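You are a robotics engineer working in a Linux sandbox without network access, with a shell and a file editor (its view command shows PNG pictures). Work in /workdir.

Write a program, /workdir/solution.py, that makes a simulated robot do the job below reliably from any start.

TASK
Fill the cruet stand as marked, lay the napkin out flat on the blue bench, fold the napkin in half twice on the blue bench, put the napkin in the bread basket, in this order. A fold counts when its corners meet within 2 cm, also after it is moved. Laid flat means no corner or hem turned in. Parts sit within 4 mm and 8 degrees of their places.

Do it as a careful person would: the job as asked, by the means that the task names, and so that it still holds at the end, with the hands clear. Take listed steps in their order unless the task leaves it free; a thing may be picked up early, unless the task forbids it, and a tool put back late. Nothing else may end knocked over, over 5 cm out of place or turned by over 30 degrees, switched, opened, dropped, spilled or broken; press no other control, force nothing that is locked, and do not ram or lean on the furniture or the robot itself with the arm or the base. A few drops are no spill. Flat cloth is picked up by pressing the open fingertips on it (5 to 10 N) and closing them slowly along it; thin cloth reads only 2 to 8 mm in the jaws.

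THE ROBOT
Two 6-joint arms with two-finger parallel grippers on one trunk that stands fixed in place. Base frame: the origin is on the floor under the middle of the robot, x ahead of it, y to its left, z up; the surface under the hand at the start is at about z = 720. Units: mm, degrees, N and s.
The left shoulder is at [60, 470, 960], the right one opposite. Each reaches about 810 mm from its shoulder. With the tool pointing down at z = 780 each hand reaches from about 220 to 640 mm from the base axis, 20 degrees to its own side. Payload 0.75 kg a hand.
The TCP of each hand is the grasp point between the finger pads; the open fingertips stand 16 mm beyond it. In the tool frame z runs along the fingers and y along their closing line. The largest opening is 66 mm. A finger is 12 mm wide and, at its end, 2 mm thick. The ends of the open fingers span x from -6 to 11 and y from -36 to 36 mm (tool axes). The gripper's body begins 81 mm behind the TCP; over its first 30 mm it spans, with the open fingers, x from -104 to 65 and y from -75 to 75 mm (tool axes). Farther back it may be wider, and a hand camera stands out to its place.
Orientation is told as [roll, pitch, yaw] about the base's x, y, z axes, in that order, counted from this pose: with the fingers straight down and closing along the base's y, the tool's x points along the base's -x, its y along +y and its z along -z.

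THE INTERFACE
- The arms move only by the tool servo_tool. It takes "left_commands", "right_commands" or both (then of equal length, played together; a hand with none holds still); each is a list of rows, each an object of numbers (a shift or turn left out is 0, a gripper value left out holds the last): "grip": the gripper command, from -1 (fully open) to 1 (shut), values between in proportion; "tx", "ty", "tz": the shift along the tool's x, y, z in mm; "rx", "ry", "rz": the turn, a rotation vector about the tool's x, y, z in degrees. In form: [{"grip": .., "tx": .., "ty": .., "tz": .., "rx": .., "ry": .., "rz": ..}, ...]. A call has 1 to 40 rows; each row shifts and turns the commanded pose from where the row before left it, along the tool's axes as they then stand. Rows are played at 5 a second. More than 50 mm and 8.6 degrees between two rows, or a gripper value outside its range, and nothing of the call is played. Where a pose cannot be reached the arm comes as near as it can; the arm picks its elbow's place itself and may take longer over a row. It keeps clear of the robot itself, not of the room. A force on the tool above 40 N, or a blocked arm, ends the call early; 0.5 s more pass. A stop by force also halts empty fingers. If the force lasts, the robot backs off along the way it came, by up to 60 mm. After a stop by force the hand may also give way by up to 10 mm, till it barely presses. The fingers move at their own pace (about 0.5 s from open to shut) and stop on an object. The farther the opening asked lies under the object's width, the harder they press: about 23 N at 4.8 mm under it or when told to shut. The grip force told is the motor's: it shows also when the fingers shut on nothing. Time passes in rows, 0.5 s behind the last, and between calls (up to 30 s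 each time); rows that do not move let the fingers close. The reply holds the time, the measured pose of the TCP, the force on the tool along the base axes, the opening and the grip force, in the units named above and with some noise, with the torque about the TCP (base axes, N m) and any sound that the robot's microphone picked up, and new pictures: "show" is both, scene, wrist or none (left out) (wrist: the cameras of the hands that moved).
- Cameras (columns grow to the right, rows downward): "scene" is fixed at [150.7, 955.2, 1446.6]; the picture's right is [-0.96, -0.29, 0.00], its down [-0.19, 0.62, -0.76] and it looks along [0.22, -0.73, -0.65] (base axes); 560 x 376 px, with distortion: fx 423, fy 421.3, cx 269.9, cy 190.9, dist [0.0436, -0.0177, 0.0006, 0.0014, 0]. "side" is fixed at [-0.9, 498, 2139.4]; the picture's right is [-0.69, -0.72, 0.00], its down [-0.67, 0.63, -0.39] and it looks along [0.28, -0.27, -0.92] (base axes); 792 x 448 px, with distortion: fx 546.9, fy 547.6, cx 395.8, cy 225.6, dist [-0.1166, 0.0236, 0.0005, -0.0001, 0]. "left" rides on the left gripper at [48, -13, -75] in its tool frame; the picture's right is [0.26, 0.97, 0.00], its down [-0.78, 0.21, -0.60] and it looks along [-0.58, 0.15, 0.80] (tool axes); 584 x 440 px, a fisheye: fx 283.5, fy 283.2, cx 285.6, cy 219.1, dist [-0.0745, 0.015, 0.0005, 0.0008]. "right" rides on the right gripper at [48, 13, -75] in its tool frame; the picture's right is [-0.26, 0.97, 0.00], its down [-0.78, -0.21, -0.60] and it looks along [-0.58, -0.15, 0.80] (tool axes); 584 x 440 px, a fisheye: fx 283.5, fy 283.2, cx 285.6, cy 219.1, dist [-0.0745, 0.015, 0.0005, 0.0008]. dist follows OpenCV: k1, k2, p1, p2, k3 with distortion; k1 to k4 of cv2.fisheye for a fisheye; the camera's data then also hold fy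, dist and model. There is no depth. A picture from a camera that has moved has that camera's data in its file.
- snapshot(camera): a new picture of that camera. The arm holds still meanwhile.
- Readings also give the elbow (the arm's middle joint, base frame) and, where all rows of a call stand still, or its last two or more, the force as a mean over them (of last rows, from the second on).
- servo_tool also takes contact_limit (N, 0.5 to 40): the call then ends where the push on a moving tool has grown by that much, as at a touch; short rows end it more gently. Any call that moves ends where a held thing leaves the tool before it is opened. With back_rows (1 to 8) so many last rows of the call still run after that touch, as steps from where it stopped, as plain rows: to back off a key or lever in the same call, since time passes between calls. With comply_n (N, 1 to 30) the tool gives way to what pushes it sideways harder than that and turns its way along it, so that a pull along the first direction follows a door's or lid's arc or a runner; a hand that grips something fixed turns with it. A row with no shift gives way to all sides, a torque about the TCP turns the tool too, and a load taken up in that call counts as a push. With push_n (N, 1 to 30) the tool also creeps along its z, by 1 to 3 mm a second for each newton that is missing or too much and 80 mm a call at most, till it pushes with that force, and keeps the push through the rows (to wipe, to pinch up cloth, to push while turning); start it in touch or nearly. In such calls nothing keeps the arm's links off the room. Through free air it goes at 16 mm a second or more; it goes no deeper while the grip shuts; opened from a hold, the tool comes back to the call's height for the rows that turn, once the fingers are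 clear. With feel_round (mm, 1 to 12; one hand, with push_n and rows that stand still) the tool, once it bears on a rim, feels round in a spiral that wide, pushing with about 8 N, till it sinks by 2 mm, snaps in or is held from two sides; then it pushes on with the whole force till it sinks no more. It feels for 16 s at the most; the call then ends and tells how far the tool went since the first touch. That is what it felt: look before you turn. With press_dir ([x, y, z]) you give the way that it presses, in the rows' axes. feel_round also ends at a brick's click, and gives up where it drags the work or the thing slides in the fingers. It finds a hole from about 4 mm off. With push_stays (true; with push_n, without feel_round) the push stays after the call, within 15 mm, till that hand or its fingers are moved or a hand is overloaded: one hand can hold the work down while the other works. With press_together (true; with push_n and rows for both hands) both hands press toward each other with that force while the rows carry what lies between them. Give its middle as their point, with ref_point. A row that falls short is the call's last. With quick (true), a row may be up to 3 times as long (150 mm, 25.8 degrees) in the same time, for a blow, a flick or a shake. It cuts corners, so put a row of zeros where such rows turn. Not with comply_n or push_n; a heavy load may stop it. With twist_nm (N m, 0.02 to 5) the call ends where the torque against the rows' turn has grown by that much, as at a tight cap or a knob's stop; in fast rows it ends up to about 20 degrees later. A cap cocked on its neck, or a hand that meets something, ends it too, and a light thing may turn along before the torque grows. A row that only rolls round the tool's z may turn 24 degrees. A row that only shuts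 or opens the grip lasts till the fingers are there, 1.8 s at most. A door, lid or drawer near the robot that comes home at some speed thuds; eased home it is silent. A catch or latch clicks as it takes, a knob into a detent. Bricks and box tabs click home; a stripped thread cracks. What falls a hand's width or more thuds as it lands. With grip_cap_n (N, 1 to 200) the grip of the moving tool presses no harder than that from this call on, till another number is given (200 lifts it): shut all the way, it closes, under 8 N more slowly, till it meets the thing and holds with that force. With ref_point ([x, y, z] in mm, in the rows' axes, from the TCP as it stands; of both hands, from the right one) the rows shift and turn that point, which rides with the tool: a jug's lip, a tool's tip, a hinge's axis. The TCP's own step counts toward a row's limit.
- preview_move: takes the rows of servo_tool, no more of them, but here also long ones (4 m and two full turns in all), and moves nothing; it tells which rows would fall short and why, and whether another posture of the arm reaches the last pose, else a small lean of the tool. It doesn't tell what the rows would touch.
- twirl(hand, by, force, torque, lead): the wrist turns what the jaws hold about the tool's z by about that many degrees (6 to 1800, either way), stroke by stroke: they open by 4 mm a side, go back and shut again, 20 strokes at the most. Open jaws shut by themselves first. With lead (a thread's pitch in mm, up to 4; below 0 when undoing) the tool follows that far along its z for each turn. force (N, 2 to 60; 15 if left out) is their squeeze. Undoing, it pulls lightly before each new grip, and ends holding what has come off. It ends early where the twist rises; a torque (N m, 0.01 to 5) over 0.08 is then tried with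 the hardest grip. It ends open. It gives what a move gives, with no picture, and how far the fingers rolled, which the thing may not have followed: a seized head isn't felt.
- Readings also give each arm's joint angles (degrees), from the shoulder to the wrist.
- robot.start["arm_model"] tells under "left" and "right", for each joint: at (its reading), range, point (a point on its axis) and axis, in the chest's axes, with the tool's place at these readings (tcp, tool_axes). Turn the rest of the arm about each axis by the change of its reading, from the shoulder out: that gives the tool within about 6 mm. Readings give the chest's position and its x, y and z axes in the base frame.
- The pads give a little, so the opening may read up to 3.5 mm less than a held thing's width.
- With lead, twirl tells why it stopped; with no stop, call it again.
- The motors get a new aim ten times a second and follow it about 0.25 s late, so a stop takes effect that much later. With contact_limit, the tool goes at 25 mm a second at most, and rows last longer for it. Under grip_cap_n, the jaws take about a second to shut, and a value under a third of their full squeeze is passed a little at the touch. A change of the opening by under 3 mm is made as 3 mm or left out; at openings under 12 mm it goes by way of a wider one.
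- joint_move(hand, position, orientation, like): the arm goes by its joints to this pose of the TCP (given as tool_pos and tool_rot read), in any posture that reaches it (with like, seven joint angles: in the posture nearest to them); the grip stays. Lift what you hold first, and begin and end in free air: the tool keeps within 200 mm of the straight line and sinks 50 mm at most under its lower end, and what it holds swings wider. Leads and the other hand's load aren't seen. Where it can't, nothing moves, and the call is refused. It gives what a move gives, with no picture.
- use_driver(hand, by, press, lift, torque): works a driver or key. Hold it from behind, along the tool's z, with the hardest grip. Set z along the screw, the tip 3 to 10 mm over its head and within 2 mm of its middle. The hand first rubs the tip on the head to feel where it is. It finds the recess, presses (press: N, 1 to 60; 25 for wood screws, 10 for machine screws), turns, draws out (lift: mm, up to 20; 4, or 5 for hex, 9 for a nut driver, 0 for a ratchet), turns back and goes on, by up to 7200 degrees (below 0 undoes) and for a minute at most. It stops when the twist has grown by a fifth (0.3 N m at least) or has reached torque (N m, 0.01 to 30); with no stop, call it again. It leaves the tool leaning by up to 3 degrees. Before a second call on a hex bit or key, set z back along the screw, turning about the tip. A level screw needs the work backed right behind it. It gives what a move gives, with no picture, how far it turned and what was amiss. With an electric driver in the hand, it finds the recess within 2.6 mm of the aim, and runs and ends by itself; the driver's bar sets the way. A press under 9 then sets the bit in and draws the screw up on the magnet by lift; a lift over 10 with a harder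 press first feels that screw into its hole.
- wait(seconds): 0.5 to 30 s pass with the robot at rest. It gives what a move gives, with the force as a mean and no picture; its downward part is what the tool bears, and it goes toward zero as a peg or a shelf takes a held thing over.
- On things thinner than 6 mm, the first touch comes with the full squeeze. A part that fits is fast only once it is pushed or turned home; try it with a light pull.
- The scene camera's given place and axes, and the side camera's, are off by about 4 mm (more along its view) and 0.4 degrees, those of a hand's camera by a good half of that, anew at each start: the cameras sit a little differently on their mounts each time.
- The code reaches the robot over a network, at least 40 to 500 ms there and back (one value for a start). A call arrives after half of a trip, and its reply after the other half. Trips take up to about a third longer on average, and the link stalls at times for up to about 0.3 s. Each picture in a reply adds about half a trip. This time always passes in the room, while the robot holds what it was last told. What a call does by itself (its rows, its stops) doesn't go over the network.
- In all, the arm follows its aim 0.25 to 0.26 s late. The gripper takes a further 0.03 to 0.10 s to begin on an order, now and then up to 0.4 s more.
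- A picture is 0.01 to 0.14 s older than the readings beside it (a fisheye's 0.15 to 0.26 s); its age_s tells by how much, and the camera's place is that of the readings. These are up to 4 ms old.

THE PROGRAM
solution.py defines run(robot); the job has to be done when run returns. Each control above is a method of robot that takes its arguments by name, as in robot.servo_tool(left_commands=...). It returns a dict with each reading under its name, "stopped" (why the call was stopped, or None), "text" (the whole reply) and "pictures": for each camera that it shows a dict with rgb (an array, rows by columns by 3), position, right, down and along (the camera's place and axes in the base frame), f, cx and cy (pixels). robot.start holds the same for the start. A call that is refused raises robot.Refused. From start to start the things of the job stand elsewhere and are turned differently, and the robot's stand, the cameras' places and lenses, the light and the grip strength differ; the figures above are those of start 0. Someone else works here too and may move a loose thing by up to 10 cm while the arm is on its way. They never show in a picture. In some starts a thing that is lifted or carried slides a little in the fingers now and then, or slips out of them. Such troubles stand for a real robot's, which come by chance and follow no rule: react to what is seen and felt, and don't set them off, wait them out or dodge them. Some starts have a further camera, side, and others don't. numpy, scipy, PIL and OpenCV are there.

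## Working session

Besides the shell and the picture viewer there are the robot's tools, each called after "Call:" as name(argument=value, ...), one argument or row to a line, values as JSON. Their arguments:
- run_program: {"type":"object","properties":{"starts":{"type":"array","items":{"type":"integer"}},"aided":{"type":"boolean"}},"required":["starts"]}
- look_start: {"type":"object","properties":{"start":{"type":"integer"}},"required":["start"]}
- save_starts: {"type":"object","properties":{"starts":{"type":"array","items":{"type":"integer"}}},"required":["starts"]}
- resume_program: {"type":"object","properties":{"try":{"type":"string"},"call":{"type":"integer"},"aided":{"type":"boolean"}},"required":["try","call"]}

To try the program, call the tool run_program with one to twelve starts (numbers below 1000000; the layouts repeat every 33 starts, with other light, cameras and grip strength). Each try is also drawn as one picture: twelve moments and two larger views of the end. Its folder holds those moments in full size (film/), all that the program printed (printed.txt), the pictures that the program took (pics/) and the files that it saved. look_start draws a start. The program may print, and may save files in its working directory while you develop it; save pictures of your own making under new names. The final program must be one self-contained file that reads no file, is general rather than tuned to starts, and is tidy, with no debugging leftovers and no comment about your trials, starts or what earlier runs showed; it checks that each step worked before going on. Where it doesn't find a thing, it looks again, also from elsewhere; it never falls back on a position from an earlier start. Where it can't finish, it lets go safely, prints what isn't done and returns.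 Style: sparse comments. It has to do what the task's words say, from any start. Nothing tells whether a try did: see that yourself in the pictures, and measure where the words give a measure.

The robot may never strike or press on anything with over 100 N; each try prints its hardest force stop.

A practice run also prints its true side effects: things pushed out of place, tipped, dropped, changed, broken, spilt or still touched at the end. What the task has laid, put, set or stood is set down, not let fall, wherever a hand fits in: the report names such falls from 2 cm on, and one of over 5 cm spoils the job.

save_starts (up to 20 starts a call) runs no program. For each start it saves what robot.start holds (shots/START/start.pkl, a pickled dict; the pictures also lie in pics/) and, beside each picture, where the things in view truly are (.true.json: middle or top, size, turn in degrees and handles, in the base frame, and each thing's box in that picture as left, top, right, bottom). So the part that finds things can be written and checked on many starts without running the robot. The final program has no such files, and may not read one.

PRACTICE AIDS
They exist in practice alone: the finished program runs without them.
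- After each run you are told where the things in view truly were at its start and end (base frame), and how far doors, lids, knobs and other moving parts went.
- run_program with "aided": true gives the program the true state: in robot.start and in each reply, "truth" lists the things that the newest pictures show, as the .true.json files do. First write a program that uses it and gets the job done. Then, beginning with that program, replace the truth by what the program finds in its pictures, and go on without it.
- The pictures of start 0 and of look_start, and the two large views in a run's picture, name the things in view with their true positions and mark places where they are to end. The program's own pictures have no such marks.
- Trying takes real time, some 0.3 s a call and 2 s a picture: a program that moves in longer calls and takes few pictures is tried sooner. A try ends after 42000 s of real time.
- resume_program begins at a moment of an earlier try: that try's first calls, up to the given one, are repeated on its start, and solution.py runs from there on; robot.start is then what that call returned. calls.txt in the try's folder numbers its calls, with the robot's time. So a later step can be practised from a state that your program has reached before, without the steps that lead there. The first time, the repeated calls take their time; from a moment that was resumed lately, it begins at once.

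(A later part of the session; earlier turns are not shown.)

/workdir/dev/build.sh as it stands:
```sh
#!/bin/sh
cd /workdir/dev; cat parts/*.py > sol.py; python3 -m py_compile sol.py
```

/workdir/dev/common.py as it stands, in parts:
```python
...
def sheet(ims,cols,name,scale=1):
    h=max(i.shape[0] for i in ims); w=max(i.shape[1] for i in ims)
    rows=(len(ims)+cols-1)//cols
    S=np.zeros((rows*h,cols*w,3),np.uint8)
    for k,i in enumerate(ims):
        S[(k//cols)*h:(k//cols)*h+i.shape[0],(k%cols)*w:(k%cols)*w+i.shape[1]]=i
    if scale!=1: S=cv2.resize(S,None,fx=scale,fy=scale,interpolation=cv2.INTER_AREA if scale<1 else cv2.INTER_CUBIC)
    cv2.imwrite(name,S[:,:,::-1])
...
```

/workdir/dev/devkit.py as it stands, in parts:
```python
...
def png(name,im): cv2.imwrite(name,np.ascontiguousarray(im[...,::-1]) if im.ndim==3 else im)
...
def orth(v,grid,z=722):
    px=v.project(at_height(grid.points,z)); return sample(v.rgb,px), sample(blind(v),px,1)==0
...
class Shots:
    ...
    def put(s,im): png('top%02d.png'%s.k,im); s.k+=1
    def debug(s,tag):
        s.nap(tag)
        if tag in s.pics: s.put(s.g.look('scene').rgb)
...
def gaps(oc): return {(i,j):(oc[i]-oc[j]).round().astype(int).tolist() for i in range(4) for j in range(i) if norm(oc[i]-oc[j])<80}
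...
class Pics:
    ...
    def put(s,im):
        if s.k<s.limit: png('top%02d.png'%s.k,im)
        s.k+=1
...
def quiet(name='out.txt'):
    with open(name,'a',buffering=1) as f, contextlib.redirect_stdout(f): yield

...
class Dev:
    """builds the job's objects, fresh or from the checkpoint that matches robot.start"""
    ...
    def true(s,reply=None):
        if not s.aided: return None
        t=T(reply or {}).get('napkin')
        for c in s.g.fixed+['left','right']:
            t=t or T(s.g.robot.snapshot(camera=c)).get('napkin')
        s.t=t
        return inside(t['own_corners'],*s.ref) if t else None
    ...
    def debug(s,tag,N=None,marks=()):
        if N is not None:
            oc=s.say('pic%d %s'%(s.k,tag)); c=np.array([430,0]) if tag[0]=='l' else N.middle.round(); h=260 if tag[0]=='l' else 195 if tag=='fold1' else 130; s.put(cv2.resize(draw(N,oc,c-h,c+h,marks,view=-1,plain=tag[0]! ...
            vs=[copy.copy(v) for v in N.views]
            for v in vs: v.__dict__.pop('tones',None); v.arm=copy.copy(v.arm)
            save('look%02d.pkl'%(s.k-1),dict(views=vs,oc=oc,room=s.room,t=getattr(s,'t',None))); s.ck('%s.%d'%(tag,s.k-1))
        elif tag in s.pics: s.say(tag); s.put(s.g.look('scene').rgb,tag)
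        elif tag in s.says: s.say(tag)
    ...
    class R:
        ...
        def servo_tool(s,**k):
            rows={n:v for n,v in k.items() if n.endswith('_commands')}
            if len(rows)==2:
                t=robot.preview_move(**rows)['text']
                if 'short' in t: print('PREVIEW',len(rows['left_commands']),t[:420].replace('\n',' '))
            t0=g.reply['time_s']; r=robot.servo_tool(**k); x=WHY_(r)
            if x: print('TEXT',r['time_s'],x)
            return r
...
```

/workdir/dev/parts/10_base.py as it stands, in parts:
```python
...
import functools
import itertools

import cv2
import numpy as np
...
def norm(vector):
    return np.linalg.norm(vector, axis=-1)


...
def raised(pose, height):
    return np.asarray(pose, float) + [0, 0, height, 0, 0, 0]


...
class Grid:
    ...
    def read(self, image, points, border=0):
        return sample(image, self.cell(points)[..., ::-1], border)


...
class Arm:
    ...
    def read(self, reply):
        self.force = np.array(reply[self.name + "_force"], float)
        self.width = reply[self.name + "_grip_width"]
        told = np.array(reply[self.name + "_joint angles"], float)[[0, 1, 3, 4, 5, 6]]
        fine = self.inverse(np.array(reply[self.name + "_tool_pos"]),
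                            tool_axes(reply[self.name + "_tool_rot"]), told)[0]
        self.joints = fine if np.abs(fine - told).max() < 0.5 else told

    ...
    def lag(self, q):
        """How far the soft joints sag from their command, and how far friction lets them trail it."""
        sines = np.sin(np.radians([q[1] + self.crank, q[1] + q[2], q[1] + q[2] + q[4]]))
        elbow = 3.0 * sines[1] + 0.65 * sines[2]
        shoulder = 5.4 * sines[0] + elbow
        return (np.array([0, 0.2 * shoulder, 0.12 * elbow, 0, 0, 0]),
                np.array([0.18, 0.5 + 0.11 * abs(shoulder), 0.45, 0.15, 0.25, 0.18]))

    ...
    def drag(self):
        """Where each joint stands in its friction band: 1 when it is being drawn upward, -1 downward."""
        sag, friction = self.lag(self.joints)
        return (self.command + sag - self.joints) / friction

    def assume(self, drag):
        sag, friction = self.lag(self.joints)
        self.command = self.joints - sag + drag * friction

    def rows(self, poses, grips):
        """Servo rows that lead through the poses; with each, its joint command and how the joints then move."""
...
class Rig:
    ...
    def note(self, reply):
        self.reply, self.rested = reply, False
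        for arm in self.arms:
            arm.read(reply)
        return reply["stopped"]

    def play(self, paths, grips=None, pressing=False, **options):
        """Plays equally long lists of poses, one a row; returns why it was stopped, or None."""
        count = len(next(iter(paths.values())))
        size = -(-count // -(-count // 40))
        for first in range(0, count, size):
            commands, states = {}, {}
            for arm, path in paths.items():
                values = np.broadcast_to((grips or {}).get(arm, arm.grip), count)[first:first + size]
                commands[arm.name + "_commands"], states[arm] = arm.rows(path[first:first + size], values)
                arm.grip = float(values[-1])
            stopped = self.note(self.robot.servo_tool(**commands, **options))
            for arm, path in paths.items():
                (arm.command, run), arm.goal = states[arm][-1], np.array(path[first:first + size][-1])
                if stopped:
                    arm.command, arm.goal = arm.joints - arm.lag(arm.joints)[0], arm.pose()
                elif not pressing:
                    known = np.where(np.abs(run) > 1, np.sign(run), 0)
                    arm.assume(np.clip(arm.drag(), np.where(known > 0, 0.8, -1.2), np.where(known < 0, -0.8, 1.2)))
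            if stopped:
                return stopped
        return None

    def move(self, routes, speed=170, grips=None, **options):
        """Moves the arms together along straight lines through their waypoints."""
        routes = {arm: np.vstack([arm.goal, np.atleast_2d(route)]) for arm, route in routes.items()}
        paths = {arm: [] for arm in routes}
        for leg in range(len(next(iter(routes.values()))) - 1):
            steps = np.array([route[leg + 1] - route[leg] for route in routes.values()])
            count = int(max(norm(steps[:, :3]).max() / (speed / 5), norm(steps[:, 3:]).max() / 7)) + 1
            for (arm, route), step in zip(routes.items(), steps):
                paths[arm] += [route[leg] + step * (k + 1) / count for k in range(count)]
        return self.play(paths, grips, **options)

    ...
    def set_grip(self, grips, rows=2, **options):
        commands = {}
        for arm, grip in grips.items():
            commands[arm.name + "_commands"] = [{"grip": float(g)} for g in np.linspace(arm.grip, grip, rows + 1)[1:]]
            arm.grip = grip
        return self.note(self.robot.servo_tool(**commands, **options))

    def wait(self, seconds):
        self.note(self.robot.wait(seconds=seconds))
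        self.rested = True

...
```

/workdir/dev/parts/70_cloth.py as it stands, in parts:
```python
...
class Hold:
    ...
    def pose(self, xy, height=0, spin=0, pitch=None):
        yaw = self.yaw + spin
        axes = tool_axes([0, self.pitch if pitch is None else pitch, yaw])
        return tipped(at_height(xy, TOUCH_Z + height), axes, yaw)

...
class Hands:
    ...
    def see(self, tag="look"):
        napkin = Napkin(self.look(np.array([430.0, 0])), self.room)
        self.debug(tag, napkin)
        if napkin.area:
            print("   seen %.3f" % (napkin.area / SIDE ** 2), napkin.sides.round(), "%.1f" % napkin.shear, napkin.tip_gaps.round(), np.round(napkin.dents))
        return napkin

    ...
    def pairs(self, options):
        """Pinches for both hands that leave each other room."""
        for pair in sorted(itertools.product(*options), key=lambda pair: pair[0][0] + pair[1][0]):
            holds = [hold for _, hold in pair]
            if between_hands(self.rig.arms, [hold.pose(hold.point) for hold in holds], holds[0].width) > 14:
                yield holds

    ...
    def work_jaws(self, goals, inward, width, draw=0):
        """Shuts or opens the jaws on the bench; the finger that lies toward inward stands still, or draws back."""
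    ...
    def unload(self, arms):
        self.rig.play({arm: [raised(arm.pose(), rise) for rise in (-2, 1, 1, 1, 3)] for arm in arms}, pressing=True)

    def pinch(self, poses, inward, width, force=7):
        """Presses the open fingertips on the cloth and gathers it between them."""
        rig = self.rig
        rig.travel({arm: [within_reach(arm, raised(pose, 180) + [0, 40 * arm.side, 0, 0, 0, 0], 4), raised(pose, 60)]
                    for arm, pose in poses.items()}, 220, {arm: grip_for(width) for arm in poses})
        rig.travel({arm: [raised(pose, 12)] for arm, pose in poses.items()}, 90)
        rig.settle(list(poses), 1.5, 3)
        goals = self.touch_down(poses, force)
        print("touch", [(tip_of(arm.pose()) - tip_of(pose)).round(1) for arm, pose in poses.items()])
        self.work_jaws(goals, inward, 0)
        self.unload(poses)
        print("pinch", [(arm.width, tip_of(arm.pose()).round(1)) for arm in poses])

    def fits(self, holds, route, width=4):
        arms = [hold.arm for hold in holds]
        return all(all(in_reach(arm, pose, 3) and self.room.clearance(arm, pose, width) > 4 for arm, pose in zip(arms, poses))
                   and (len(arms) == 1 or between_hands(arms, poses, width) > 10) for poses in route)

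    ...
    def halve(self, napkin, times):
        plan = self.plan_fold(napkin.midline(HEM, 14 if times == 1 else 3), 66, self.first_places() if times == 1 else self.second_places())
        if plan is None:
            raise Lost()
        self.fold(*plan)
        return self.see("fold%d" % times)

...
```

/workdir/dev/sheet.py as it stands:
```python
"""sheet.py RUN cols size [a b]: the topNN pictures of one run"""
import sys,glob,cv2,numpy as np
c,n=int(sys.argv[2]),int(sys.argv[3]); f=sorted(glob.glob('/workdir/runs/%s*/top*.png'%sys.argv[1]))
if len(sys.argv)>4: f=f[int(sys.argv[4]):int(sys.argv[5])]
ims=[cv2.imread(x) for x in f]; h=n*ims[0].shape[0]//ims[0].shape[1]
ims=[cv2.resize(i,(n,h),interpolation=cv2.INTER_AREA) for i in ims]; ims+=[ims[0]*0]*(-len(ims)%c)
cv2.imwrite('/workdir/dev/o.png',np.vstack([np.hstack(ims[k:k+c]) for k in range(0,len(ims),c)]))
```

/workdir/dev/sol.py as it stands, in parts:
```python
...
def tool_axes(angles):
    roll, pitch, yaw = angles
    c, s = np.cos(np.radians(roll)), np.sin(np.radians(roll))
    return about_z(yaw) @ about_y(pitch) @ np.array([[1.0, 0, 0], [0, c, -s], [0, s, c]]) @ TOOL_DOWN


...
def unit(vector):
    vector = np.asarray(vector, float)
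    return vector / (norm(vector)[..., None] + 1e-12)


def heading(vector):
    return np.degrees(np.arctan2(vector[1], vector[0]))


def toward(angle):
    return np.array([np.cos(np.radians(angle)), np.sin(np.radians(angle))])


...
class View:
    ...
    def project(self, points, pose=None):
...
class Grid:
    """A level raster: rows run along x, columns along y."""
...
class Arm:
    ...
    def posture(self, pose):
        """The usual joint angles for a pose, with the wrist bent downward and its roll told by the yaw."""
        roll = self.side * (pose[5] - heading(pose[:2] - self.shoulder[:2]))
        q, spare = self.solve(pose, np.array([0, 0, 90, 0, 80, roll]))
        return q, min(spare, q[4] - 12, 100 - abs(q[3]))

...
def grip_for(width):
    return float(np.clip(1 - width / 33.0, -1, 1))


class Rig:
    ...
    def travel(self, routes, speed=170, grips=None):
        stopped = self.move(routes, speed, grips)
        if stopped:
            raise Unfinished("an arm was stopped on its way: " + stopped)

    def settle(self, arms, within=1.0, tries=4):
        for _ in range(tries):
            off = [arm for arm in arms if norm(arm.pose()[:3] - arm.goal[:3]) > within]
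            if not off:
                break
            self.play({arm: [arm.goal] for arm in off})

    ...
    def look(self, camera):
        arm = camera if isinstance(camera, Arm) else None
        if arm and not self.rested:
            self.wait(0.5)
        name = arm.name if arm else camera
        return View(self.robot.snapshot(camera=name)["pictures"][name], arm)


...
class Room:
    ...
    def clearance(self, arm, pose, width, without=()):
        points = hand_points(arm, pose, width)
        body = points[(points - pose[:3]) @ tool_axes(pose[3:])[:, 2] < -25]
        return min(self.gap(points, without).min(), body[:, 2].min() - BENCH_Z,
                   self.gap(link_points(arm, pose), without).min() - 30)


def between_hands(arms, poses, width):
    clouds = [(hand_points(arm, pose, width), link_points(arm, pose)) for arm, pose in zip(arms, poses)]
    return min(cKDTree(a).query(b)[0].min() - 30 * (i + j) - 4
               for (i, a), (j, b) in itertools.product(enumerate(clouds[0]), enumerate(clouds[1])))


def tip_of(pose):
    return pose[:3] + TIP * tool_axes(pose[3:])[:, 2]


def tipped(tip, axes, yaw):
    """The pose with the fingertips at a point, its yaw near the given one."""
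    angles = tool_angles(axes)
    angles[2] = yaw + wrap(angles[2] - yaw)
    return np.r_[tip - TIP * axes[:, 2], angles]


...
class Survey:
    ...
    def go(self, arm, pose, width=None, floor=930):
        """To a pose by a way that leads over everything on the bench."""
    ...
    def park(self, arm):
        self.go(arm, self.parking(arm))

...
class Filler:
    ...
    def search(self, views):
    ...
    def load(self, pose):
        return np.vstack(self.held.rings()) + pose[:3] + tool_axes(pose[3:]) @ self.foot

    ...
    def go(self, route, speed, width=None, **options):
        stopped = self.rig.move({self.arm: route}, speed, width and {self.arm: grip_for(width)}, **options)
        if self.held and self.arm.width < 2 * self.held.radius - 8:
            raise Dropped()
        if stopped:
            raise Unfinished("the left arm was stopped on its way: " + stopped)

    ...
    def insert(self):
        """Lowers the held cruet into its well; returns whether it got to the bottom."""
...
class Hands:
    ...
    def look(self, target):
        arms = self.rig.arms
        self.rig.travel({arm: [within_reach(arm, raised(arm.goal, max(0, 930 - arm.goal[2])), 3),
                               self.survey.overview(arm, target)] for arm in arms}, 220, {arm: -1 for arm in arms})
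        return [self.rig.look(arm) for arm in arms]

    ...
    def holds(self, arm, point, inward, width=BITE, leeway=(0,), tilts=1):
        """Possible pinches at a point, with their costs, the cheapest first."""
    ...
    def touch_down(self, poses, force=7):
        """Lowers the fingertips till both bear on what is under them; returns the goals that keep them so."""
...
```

Call:
resume_program(
  try="057_start8",
  call=956,
  aided=true,
)

```text
start 8: the program ran to its end; ended at 1449 s after 48 calls; force stops 0; side effects: cs basket was pushed out of place; cs napkin is still touched; picture: runs/061_start8/film.png
truly, at the start (base frame, mm): cruet stand middle [321.0, 403.0, 798.0], turned -84.0 degrees; oil flask middle [387.0, 566.0, 783.0], turned 9.0 degrees; vinegar flask middle [448.0, 458.0, 783.0], turned -168.0 degrees; salt shaker middle [500.0, 372.0, 752.0], turned 114.0 degrees; pepper shaker middle [546.0, 271.0, 752.0], turned 164.0 degrees; toothpick pot middle [487.0, 537.0, 753.0], turned 34.0 degrees; napkin middle [419.0, 93.0, 740.0], its own corners [[357.0, 101.0, 721.0], [449.0, 6.0, 721.0], [428.0, 176.0, 748.0], [354.0, 200.0, 721.0]], 20% lying open; blue bench top [490.0, 110.0, 720.0], turned -90.0 degrees; bread basket top [405.0, -210.0, 726.0], turned -90.0 degrees; bread basket middle [405.0, -210.0, 735.0], turned -90.0 degrees
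truly, at the end (base frame, mm): cruet stand middle [320.0, 403.0, 798.0], turned -84.0 degrees; oil flask middle [343.0, 450.0, 791.0], turned -19.0 degrees; vinegar flask middle [351.0, 364.0, 791.0], turned -156.0 degrees; salt shaker middle [276.0, 455.0, 760.0], turned 82.0 degrees; pepper shaker middle [290.0, 345.0, 760.0], turned -162.0 degrees; toothpick pot middle [283.0, 399.0, 761.0], turned 58.0 degrees; napkin middle [420.0, -17.0, 734.0], its own corners [[309.0, -114.0, 721.0], [313.0, -113.0, 726.0], [530.0, -108.0, 724.0], [561.0, -88.0, 721.0]], 41% lying open; blue bench top [490.0, 110.0, 720.0], turned -90.0 degrees; bread basket top [407.0, -373.0, 726.0], turned -90.0 degrees; bread basket middle [407.0, -373.0, 735.0], turned -90.0 degrees
down 66.0 720.6 [325.7 332.7]
close 49.2 720.5 [309.9 315.9]
close 33.6 720.5 [291.8 296.9]
close 18.4 720.5 [273.8 283.2]
close 9.4 720.5 [264.8 278.3]
close 5.3 720.5 [248.3 276.4]
up1 3.5 726.6 [243.2 274.5]
up4 3.5 729.1 [245.2 275.4]
up15 3.5 738.2 [242.1 275.3]
up40 3.5 765.8 [217.1 253.3]
```

```bash
cd /workdir; python3 dev/sheet.py 061 5 320
```

```text
(no output)
```

View /workdir/dev/o.png

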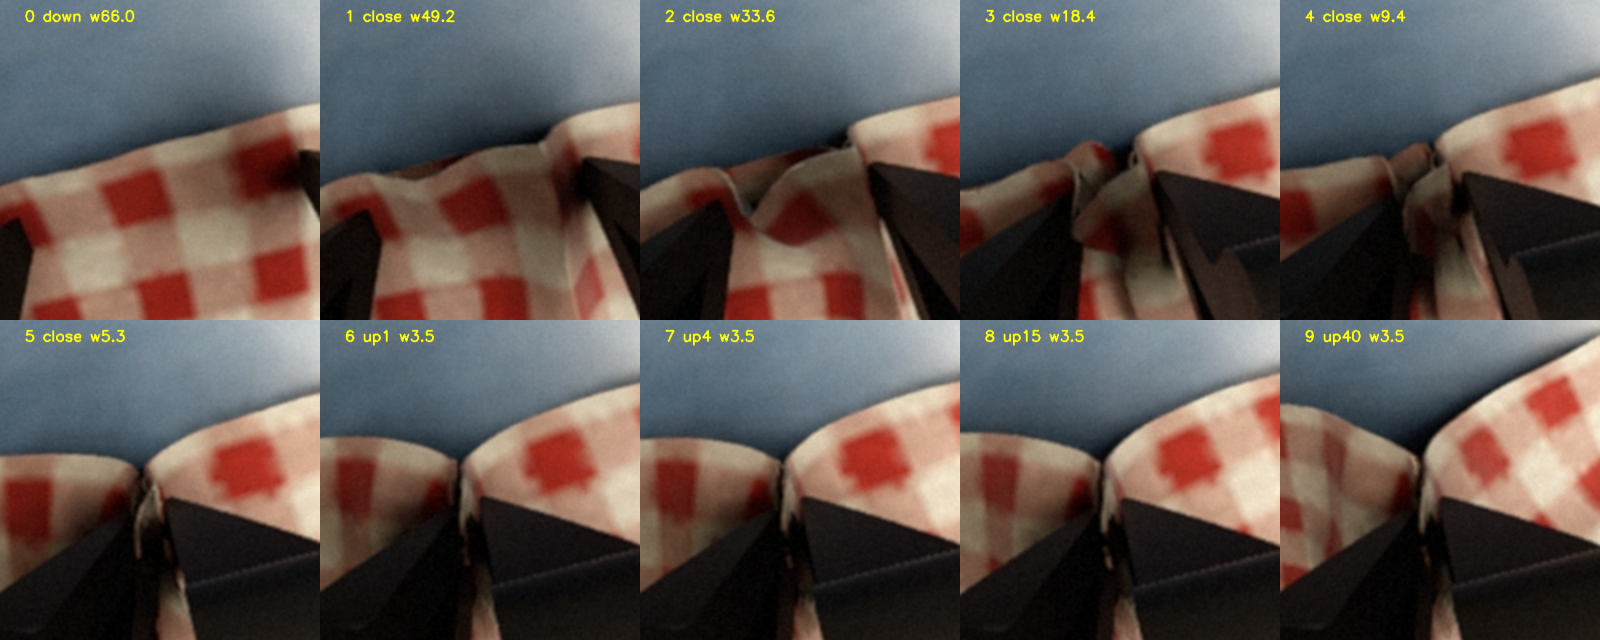

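```bash
cd /workdir/dev; cat > z1.py <<'E'
from devkit import *
ims=[]
for run,k in (('057_start8',1),('057_start6',1),('057_start3',1)):
    d=pickle.load(open('/workdir/runs/%s/look%02d.pkl'%(run,k),'rb')); v=d['views'][0]
    c=d['oc'].mean(0); g=Grid(c[:2]-150,c[:2]+150,.55); ims.append(orth(v,g)[0][::-1,::-1])
png('o.png',np.hstack(ims))
E
python3 z1.py
```

```text
(no output)
```

View /workdir/dev/o.png

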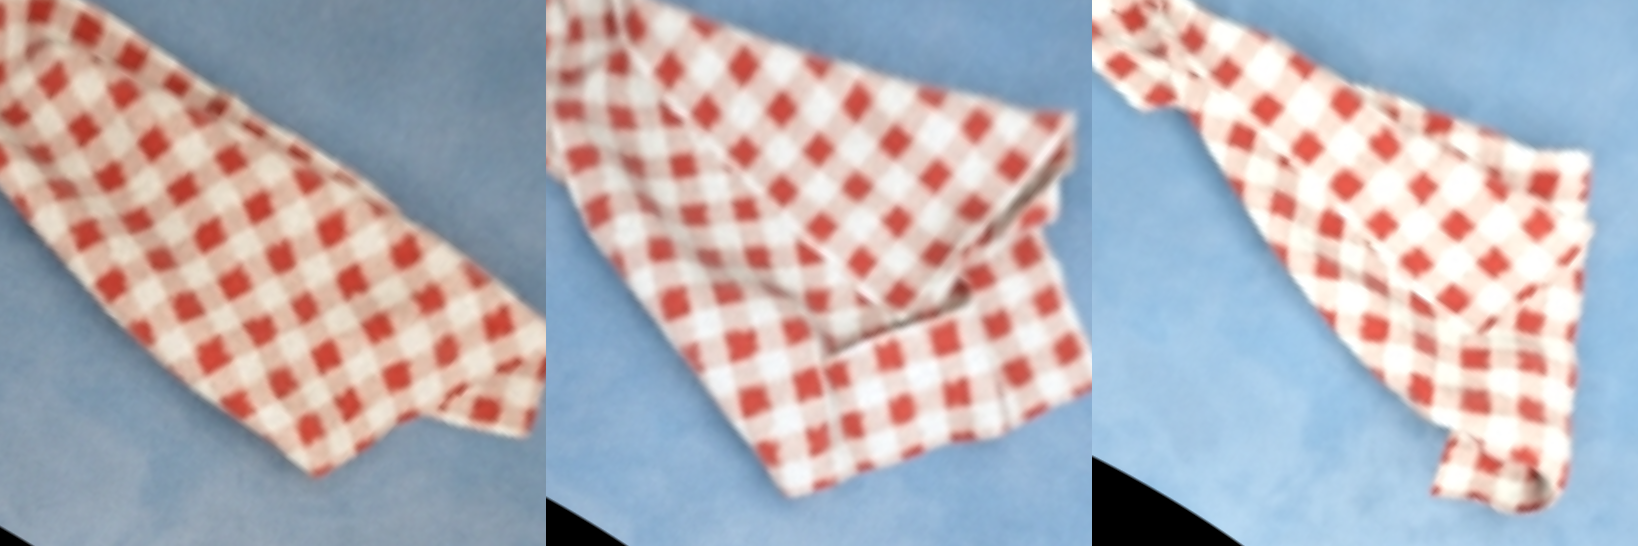

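```bash
cd /workdir; python3 - <<'E'
s=open('dev/parts/10_base.py').read()
a=s.index("    def play(self"); b=s.index("    def move(self")
s=s[:a]+'''    def play(self, paths, grips=None, pressing=False, **options):
        """Plays equally long lists of poses, one a row; returns why it was stopped, or None."""
        first, count = 0, len(next(iter(paths.values())))
        grips = {arm: np.broadcast_to((grips or {}).get(arm, arm.grip), count) for arm in paths}
        while first < count:
            last = first + int(np.ceil((count - first) / np.ceil((count - first) / 40)))
            commands, states = {}, {}
            for arm, path in paths.items():
                commands[arm.name + "_commands"], states[arm] = arm.rows(path[first:last], grips[arm][first:last])
            stopped = self.note(self.robot.servo_tool(**commands, **options))
            cut = re.search(r"(?:the arm can:|stopped in) row (\\d+)", self.reply["text"])
            if cut:
                last = min(last, first + max(1, int(cut[1])))
            for arm, path in paths.items():
                (arm.command, run), arm.goal = states[arm][last - first - 1], np.array(path[last - 1])
                arm.grip = float(grips[arm][last - 1])
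                if stopped or cut and norm(arm.pose()[:3] - arm.goal[:3]) > 12:
                    arm.command, arm.goal = arm.joints - arm.lag(arm.joints)[0], arm.pose()
                elif not pressing:
                    known = np.where(np.abs(run) > 1, np.sign(run), 0)
                    arm.assume(np.clip(arm.drag(), np.where(known > 0, 0.8, -1.2), np.where(known < 0, -0.8, 1.2)))
            # bunched cloth that settles in the jaws is told as lost
            if stopped and not ("left the tool" in stopped and all(1 < arm.width < 12 for arm in paths)):
                return stopped
            if any(norm(arm.goal[:3] - path[last - 1][:3]) > 60 for arm, path in paths.items()):
                return "out of reach"
            first = last
        return None

'''+s[b:]
s=s.replace("import itertools\n","import itertools\nimport re\n")
open('dev/parts/10_base.py','w').write(s)
s=open('dev/parts/70_cloth.py').read()
s=s.replace("holds[0].width) > 14:","holds[0].width) > 30:").replace("between_hands(arms, poses, width) > 10)","between_hands(arms, poses, width) > 22)")
s=s.replace('''        self.work_jaws(goals, inward, 0)
        self.unload(poses)
''','''        if force > 7:
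            self.work_jaws(goals, inward, self.mid)
            self.debug("gathered")
            z = {arm: arm.pose() for arm in poses}
            rig.play({arm: [raised(z[arm], rise) for rise in self.rises] for arm in poses}, pressing=True)
            print("rose", [(arm.pose() - z[arm])[:3] for arm in poses])
            rig.set_grip({arm: 1 for arm in poses}, 5)
            rig.wait(0.5)
        else:
            self.work_jaws(goals, inward, 0)
            self.unload(poses)
''')
open('dev/parts/70_cloth.py','w').write(s)
E
dev/build.sh; cat > solution.py <<'E'
import sys; sys.path.insert(0,'/workdir/dev')
from devkit import *
def run(robot):
    D=Dev(robot); g,S,M,F,H=D.g,D.S,D.M,D.F,D.H; err=''
    D.says=('start','pinched','gathered'); H.force=9; H.mid=18; H.rises=(-3,-1,0,1,1)
    try:
        with quiet(): N=H.see('fold1')
        N=H.halve(N,2)
    except (Unfinished,Lost) as e: err=repr(e)
    print(err)
E
```

```text
(no output)
```

Call:
resume_program(
  try="057_start8",
  call=956,
  aided=true,
)

```text
start 8: the program ran to its end; ended at 1459 s after 32 calls; force stops 0; side effects: cs basket was pushed out of place; picture: runs/062_start8/film.png
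truly, at the start (base frame, mm): cruet stand middle [321.0, 403.0, 798.0], turned -84.0 degrees; oil flask middle [387.0, 566.0, 783.0], turned 9.0 degrees; vinegar flask middle [448.0, 458.0, 783.0], turned -168.0 degrees; salt shaker middle [500.0, 372.0, 752.0], turned 114.0 degrees; pepper shaker middle [546.0, 271.0, 752.0], turned 164.0 degrees; toothpick pot middle [487.0, 537.0, 753.0], turned 34.0 degrees; napkin middle [419.0, 93.0, 740.0], its own corners [[357.0, 101.0, 721.0], [449.0, 6.0, 721.0], [428.0, 176.0, 748.0], [354.0, 200.0, 721.0]], 20% lying open; blue bench top [490.0, 110.0, 720.0], turned -90.0 degrees; bread basket top [405.0, -210.0, 726.0], turned -90.0 degrees; bread basket middle [405.0, -210.0, 735.0], turned -90.0 degrees
truly, at the end (base frame, mm): cruet stand middle [320.0, 403.0, 798.0], turned -84.0 degrees; oil flask middle [343.0, 450.0, 791.0], turned -19.0 degrees; vinegar flask middle [351.0, 364.0, 791.0], turned -156.0 degrees; salt shaker middle [276.0, 455.0, 760.0], turned 82.0 degrees; pepper shaker middle [290.0, 345.0, 760.0], turned -162.0 degrees; toothpick pot middle [283.0, 399.0, 761.0], turned 58.0 degrees; napkin middle [346.0, -1.0, 724.0], its own corners [[418.0, -82.0, 723.0], [412.0, -83.0, 721.0], [426.0, -77.0, 727.0], [454.0, -51.0, 721.0]], 28% lying open; blue bench top [490.0, 110.0, 720.0], turned -90.0 degrees; bread basket top [407.0, -373.0, 726.0], turned -90.0 degrees; bread basket middle [407.0, -373.0, 735.0], turned -90.0 degrees
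midline [-0.8  1.6] [1.5 1.5]
fold (array([290,   0]), 90, array([-1.,  0.]), 60) [(-87, -24), (-87, 0)]
touch [array([-1.6,  1.1, -2.7]), array([-0.6, -1.7, -2.7])]
1427 gathered [[275, -81, 1], [278, -79, 6], [563, -64, 5], [567, -63, 1]] 0.44 top 29 shear {(1, 0): [3, 2, 5], (3, 2): [4, 1, -4]}
rose [array([-0.8,  1.2,  1.7]), array([-2. , -0.4,  0.5])]
pinch [(2.3, array([406.3,  76. , 723.2])), (3.5, array([413.8, -63.9, 723.6]))]
1437 pinched [[279, -84, 1], [281, -82, 6], [555, -61, 6], [568, -54, 1]] 0.42 top 32 shear {(1, 0): [2, 2, 5], (3, 2): [13, 7, -5]}
[2.3, 3.5]
1443 start [[473, -80, 12], [467, -77, 17], [506, -74, 18], [508, -47, 1]] 0.07 top 181 shear {(1, 0): [-6, 3, 5], (2, 0): [33, 5, 6], (2, 1): [39, 2, 1], (3, 0): [35, 32, -11], (3, 1): [41, 29, -16], (3, 2): [2, 27, -17]}
1456 pic1 fold2 [[423, -81, 3], [417, -82, 1], [431, -76, 7], [459, -50, 1]] 0.28 top 17 shear {(1, 0): [-6, -1, -2], (2, 0): [8, 5, 4], (2, 1): [14, 6, 6], (3, 0): [36, 31, -2], (3, 1): [42, 32, 0], (3, 2): [28, 26, -6]}
   seen 0.279 [191. 164. 173. 170.] 2.3 [ 7. 21.  5.  2.] [17.  7.]
```

```bash
cd /workdir
cat > dev/x_tunnel.py <<'E'
from devkit import *
def tunnel(robot,width,force,inset=12,shift=0,steps=None):
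    D=Dev(robot); g,S,M,F,H=D.g,D.S,D.M,D.F,D.H; A,B=g.left,g.right
    L=lambda oc:np.array([norm((oc[1]-oc[2])[:2]),norm((oc[0]-oc[3])[:2])])
    oc=D.true(); mid=oc[:,:2].mean(0); along=unit((oc[2]-oc[1])[:2]); p=mid+inset*toward(heading(along)+90)+shift*along
    S.park(A)
    eye=tipped(np.r_[p+[-25,-105],745],tool_axes([0,-48,85]),85); print(B.posture(eye)[1],D.room.clearance(B,eye,66))
    S.go(B,eye,66)
    def pic(tag):
        v=g.look(B); u=v.project(np.r_[p,735]).astype(int); im=v.rgb[max(0,u[1]-50):u[1]+40,u[0]-90:u[0]+90]; D.put(cv2.resize(im,(720,360),interpolation=cv2.INTER_CUBIC),'%s w%.1f'%(tag,A.width)); oc=D.true(); print(tag,A.width,tip_of(A.pose())[2].round(1),L(oc),list(gaps(oc).values()))
    h=[h for _,h in H.holds(A,p,heading(along),width) if h.yaw>0][0]; h.pitch=-15; pose=h.pose(p); print(between_hands((A,B),(pose,eye),66))
    S.go(A,raised(pose,50),width); g.travel({A:[raised(pose,12)]},90); g.settle([A],1.5,3)
    goals=H.touch_down({A:pose},force); pic('down')
    for w in steps or (width*.75,width*.5,width*.3,width*.15,0):
        g.set_grip({A:grip_for(w)},4); pic('close')
    for z in (2,15,50):
        g.move({A:[raised(pose,z)]},20,pressing=True); pic('up%d'%z)
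E
cat > solution.py <<'E'
import sys; sys.path.insert(0,'/workdir/dev')
from x_tunnel import *
def run(robot): tunnel(robot,66,9)
E
```

```text
(no output)
```

Call:
resume_program(
  try="057_start8",
  call=956,
  aided=true,
)

```text
start 8: the program crashed; ended at 1421 s after 6 calls; force stops 0; side effects: cs basket was pushed out of place; picture: runs/063_start8/film.png
truly, at the start (base frame, mm): cruet stand middle [321.0, 403.0, 798.0], turned -84.0 degrees; oil flask middle [387.0, 566.0, 783.0], turned 9.0 degrees; vinegar flask middle [448.0, 458.0, 783.0], turned -168.0 degrees; salt shaker middle [500.0, 372.0, 752.0], turned 114.0 degrees; pepper shaker middle [546.0, 271.0, 752.0], turned 164.0 degrees; toothpick pot middle [487.0, 537.0, 753.0], turned 34.0 degrees; napkin middle [419.0, 93.0, 740.0], its own corners [[357.0, 101.0, 721.0], [449.0, 6.0, 721.0], [428.0, 176.0, 748.0], [354.0, 200.0, 721.0]], 20% lying open; blue bench top [490.0, 110.0, 720.0], turned -90.0 degrees; bread basket top [405.0, -210.0, 726.0], turned -90.0 degrees; bread basket middle [405.0, -210.0, 735.0], turned -90.0 degrees
truly, at the end (base frame, mm): cruet stand middle [320.0, 403.0, 798.0], turned -84.0 degrees; oil flask middle [343.0, 450.0, 791.0], turned -19.0 degrees; vinegar flask middle [351.0, 364.0, 791.0], turned -156.0 degrees; salt shaker middle [276.0, 455.0, 760.0], turned 82.0 degrees; pepper shaker middle [290.0, 345.0, 760.0], turned -162.0 degrees; toothpick pot middle [283.0, 399.0, 761.0], turned 58.0 degrees; napkin middle [413.0, 2.0, 722.0], its own corners [[251.0, -84.0, 721.0], [254.0, -85.0, 726.0], [581.0, -64.0, 724.0], [583.0, -62.0, 721.0]], 50% lying open; blue bench top [490.0, 110.0, 720.0], turned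 -90.0 degrees; bread basket top [407.0, -373.0, 726.0], turned -90.0 degrees; bread basket middle [407.0, -373.0, 735.0], turned -90.0 degrees
4.5405947914603075 7.720320353682837
26.57034313698165
OFF left 1420.0 [421.6 -64.9 788.5  -0.  -15.   94.1] [-41.9  78.1  -2.7  -0.4   0.3   0.7] -71 left joints allow a turn about the tool's z of: [0.0, 0.0]
Traceback (most recent call last):
  File "solution.py", line 3, in run
    def run(robot): tunnel(robot,66,9)
                    ~~~~~~^^^^^^^^^^^^
  File "/workdir/dev/x_tunnel.py", line 12, in tunnel
    S.go(A,raised(pose,50),width); g.travel({A:[raised(pose,12)]},90); g.settle([A],1.5,3)
                                   ~~~~~~~~^^^^^^^^^^^^^^^^^^^^^^^^^^
  File "/workdir/dev/sol.py", line 363, in travel
    raise Unfinished("an arm was stopped on its way: " + stopped)
sol.Unfinished: an arm was stopped on its way: out of reach
```

```bash
cd /workdir; python3 dev/sheet.py 063 3 480
```

```text
Traceback (most recent call last):
  File "/workdir/dev/sheet.py", line 5, in <module>
    ims=[cv2.imread(x) for x in f]; h=n*ims[0].shape[0]//ims[0].shape[1]
                                        ~~~^^^
IndexError: list index out of range
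```

View /workdir/dev/o.png

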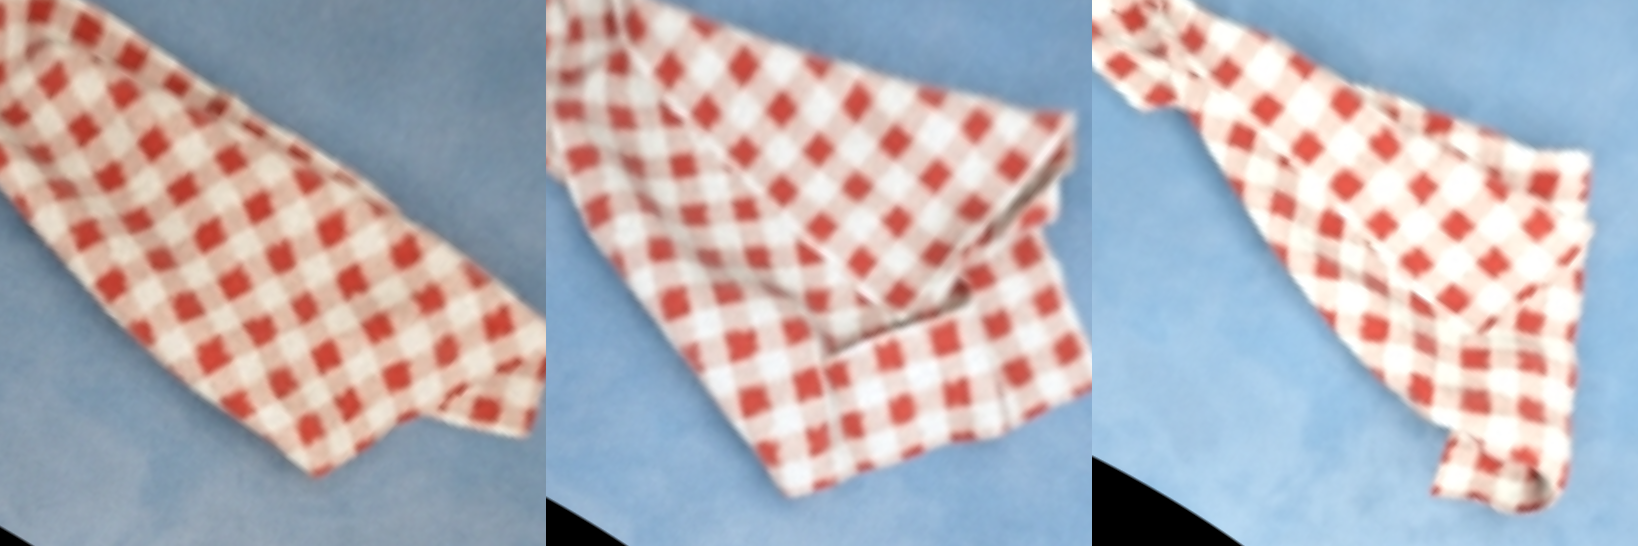

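```bash
cd /workdir; sed -i 's/; h.pitch=-15; pose=h.pose(p); print(/; pose=h.pose(p); print(h.pitch,/' dev/x_tunnel.py; cat > dev/t0.py <<'E'
from devkit import *
d=pickle.load(open(glob.glob('/workdir/runs/057_start8/ck_1408*')[0],'rb'))
class G: arms=d['arms']
class S: room=d['room']
H=Hands(G,S); print([(round(h.yaw),h.pitch) for _,h in H.holds(G.arms[0],np.array([421.,-62]),4,66)])
E
cd dev; python3 t0.py
```

```text
[(-86, -24), (94, 24)]
```

Call:
resume_program(
  try="057_start8",
  call=956,
  aided=true,
)

```text
start 8: the program ran to its end; ended at 1452 s after 44 calls; force stops 0; side effects: cs basket was pushed out of place; cs napkin is still touched; picture: runs/064_start8/film.png
truly, at the start (base frame, mm): cruet stand middle [321.0, 403.0, 798.0], turned -84.0 degrees; oil flask middle [387.0, 566.0, 783.0], turned 9.0 degrees; vinegar flask middle [448.0, 458.0, 783.0], turned -168.0 degrees; salt shaker middle [500.0, 372.0, 752.0], turned 114.0 degrees; pepper shaker middle [546.0, 271.0, 752.0], turned 164.0 degrees; toothpick pot middle [487.0, 537.0, 753.0], turned 34.0 degrees; napkin middle [419.0, 93.0, 740.0], its own corners [[357.0, 101.0, 721.0], [449.0, 6.0, 721.0], [428.0, 176.0, 748.0], [354.0, 200.0, 721.0]], 20% lying open; blue bench top [490.0, 110.0, 720.0], turned -90.0 degrees; bread basket top [405.0, -210.0, 726.0], turned -90.0 degrees; bread basket middle [405.0, -210.0, 735.0], turned -90.0 degrees
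truly, at the end (base frame, mm): cruet stand middle [320.0, 403.0, 798.0], turned -84.0 degrees; oil flask middle [343.0, 450.0, 791.0], turned -19.0 degrees; vinegar flask middle [351.0, 364.0, 791.0], turned -156.0 degrees; salt shaker middle [276.0, 455.0, 760.0], turned 82.0 degrees; pepper shaker middle [290.0, 345.0, 760.0], turned -162.0 degrees; toothpick pot middle [283.0, 399.0, 761.0], turned 58.0 degrees; napkin middle [417.0, -24.0, 738.0], its own corners [[310.0, -118.0, 721.0], [315.0, -117.0, 726.0], [510.0, -119.0, 725.0], [534.0, -110.0, 721.0]], 40% lying open; blue bench top [490.0, 110.0, 720.0], turned -90.0 degrees; bread basket top [407.0, -373.0, 726.0], turned -90.0 degrees; bread basket middle [407.0, -373.0, 735.0], turned -90.0 degrees
4.5405947914603075 7.720320353682837
24 86.96520989868324
down 65.8 717.6 [326.8 331.7] [[3, -2, 5], [2, 1, -3]]
close 48.5 717.7 [310.1 314.2] [[2, 0, 5], [2, 1, -3]]
close 32.2 717.7 [289.2 293.2] [[2, 0, 5], [2, 1, -3]]
close 18.9 717.7 [277.9 287.1] [[3, 0, 5], [6, 3, -3]]
close 9.0 717.8 [266.7 278.1] [[3, 1, 5], [8, 5, -3]]
close 3.9 717.4 [244.1 271.7] [[3, 0, 5], [24, 12, -3]]
up2 3.9 727.3 [243.  270.5] [[3, 0, 6], [24, 12, -3]]
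up15 3.9 737.0 [237.  265.3] [[4, 1, 5], [24, 11, -3]]
up50 3.9 772.6 [196.  224.1] [[4, 1, 5], [24, 9, -4]]
```

```bash
cd /workdir; python3 dev/sheet.py 064 3 480
```

```text
(no output)
```

View /workdir/dev/o.png

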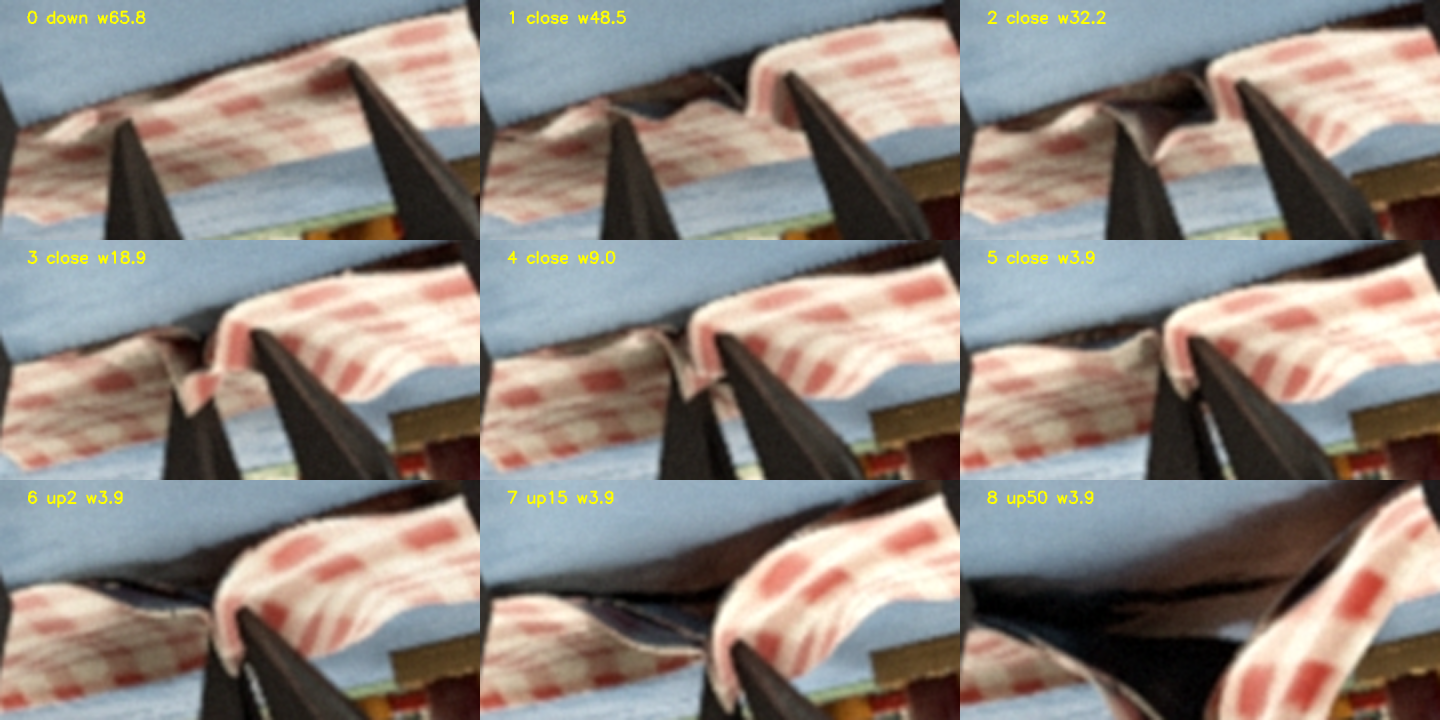

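```bash
cd /workdir; sed -i 's/tunnel(robot,66,9)/tunnel(robot,38,9)/' solution.py
```

```text
(no output)
```

Call:
resume_program(
  try="057_start8",
  call=956,
  aided=true,
)

```text
start 8: the program ran to its end; ended at 1460 s after 45 calls; force stops 0; side effects: cs basket was pushed out of place; cs napkin is still touched; picture: runs/065_start8/film.png
truly, at the start (base frame, mm): cruet stand middle [321.0, 403.0, 798.0], turned -84.0 degrees; oil flask middle [387.0, 566.0, 783.0], turned 9.0 degrees; vinegar flask middle [448.0, 458.0, 783.0], turned -168.0 degrees; salt shaker middle [500.0, 372.0, 752.0], turned 114.0 degrees; pepper shaker middle [546.0, 271.0, 752.0], turned 164.0 degrees; toothpick pot middle [487.0, 537.0, 753.0], turned 34.0 degrees; napkin middle [419.0, 93.0, 740.0], its own corners [[357.0, 101.0, 721.0], [449.0, 6.0, 721.0], [428.0, 176.0, 748.0], [354.0, 200.0, 721.0]], 20% lying open; blue bench top [490.0, 110.0, 720.0], turned -90.0 degrees; bread basket top [405.0, -210.0, 726.0], turned -90.0 degrees; bread basket middle [405.0, -210.0, 735.0], turned -90.0 degrees
truly, at the end (base frame, mm): cruet stand middle [320.0, 403.0, 798.0], turned -84.0 degrees; oil flask middle [343.0, 450.0, 791.0], turned -19.0 degrees; vinegar flask middle [351.0, 364.0, 791.0], turned -156.0 degrees; salt shaker middle [276.0, 455.0, 760.0], turned 82.0 degrees; pepper shaker middle [290.0, 345.0, 760.0], turned -162.0 degrees; toothpick pot middle [283.0, 399.0, 761.0], turned 58.0 degrees; napkin middle [416.0, -10.0, 730.0], its own corners [[258.0, -92.0, 722.0], [295.0, -109.0, 724.0], [550.0, -94.0, 724.0], [582.0, -67.0, 721.0]], 48% lying open; blue bench top [490.0, 110.0, 720.0], turned -90.0 degrees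; bread basket top [407.0, -373.0, 726.0], turned -90.0 degrees; bread basket middle [407.0, -373.0, 735.0], turned -90.0 degrees
4.5405947914603075 7.720320353682837
24 86.96520989868324
down 38.0 717.3 [326.8 331.8] [[3, -1, 5], [2, 1, -2]]
close 27.6 717.3 [315.9 322.9] [[4, -1, 5], [3, 1, -3]]
close 18.4 717.3 [309.9 321.8] [[8, -2, 5], [4, 2, -3]]
close 11.0 717.3 [298.7 320.9] [[12, -3, 5], [10, 7, -3]]
close 5.5 717.4 [293.5 324.9] [[15, -4, 5], [16, 11, -3]]
close 1.8 717.3 [293.5 324.9] [[15, -4, 5], [16, 11, -3]]
up2 1.8 729.1 [291.6 324.9] [[17, -6, 6], [16, 11, -3]]
up15 1.8 738.8 [290.7 324.9] [[18, -7, 6], [16, 11, -3]]
up50 1.8 774.1 [255.4 325. ] [[37, -17, 2], [32, 27, -3]]
```

```bash
cd /workdir; python3 dev/sheet.py 065 3 420
```

```text
(no output)
```

View /workdir/dev/o.png

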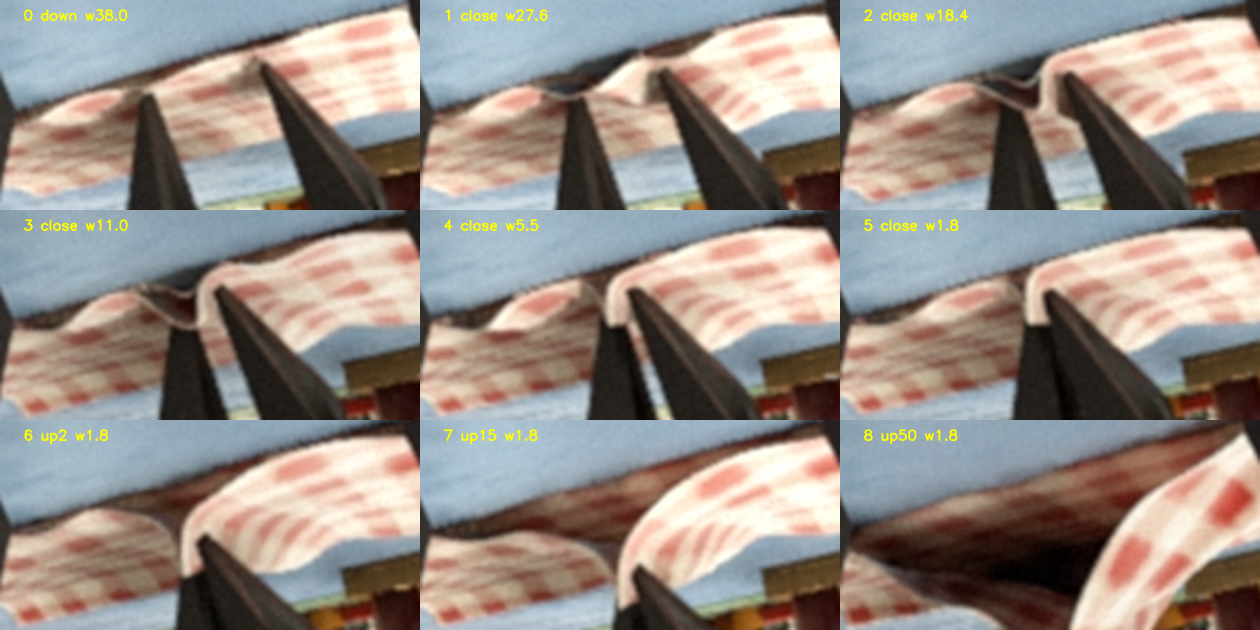

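```bash
cd /workdir; cat > dev/x_scan.py <<'E'
from devkit import *
def scan(robot,trials):
    D=Dev(robot); g,S,M,F,H=D.g,D.S,D.M,D.F,D.H; R=g.right
    L=lambda oc:np.array([norm((oc[1]-oc[2])[:2]),norm((oc[0]-oc[3])[:2])])
    S.park(g.left)
    for (end,dist),width,force,rows,bites in trials:
        oc=D.true(); a,b=(oc[1],oc[2])[::1-2*end]; along=unit((b-a)[:2]); inward=toward(heading(along)+90*(1-2*end))
        k=(0,3)[end]; p=(a+oc[k])[:2]/2+dist*along+14*inward
        h=H.holds(R,p,heading(along),width)[0][1]; pose=h.pose(p); L0=L(oc); out=[]
        S.go(R,raised(pose,50),width)
        for w in bites:
            g.set_grip({R:grip_for(width)},2); g.travel({R:[raised(pose,12)]},90); g.settle([R],1.5,3)
            H.touch_down({R:pose},force); g.set_grip({R:grip_for(w)},rows); g.wait(.5); out.append((R.width,(L0-L(D.true())).round().tolist())); H.unload([R])
        g.travel({R:[raised(pose,45)]},60); b=D.true(); w=R.width
        print(dist,width,force,rows,out,'lifted',w,(L0-L(b)).round(),'ends',(b[1]-b[0]-oc[1]+oc[0])[:2].round(),(b[2]-b[3]-oc[2]+oc[3])[:2].round())
        g.travel({R:[raised(pose,8)]},60); g.set_grip({R:grip_for(30)},3); g.travel({R:[raised(pose,70)]})
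    D.put(g.look(R).rgb)
E
cat > solution.py <<'E'
import sys; sys.path.insert(0,'/workdir/dev')
from x_scan import *
def run(robot): scan(robot,[((0,165),38,18,10,[0]),((0,66),38,9,1,[0]),((1,66),66,9,10,[25,0])])
E
```

```text
(no output)
```

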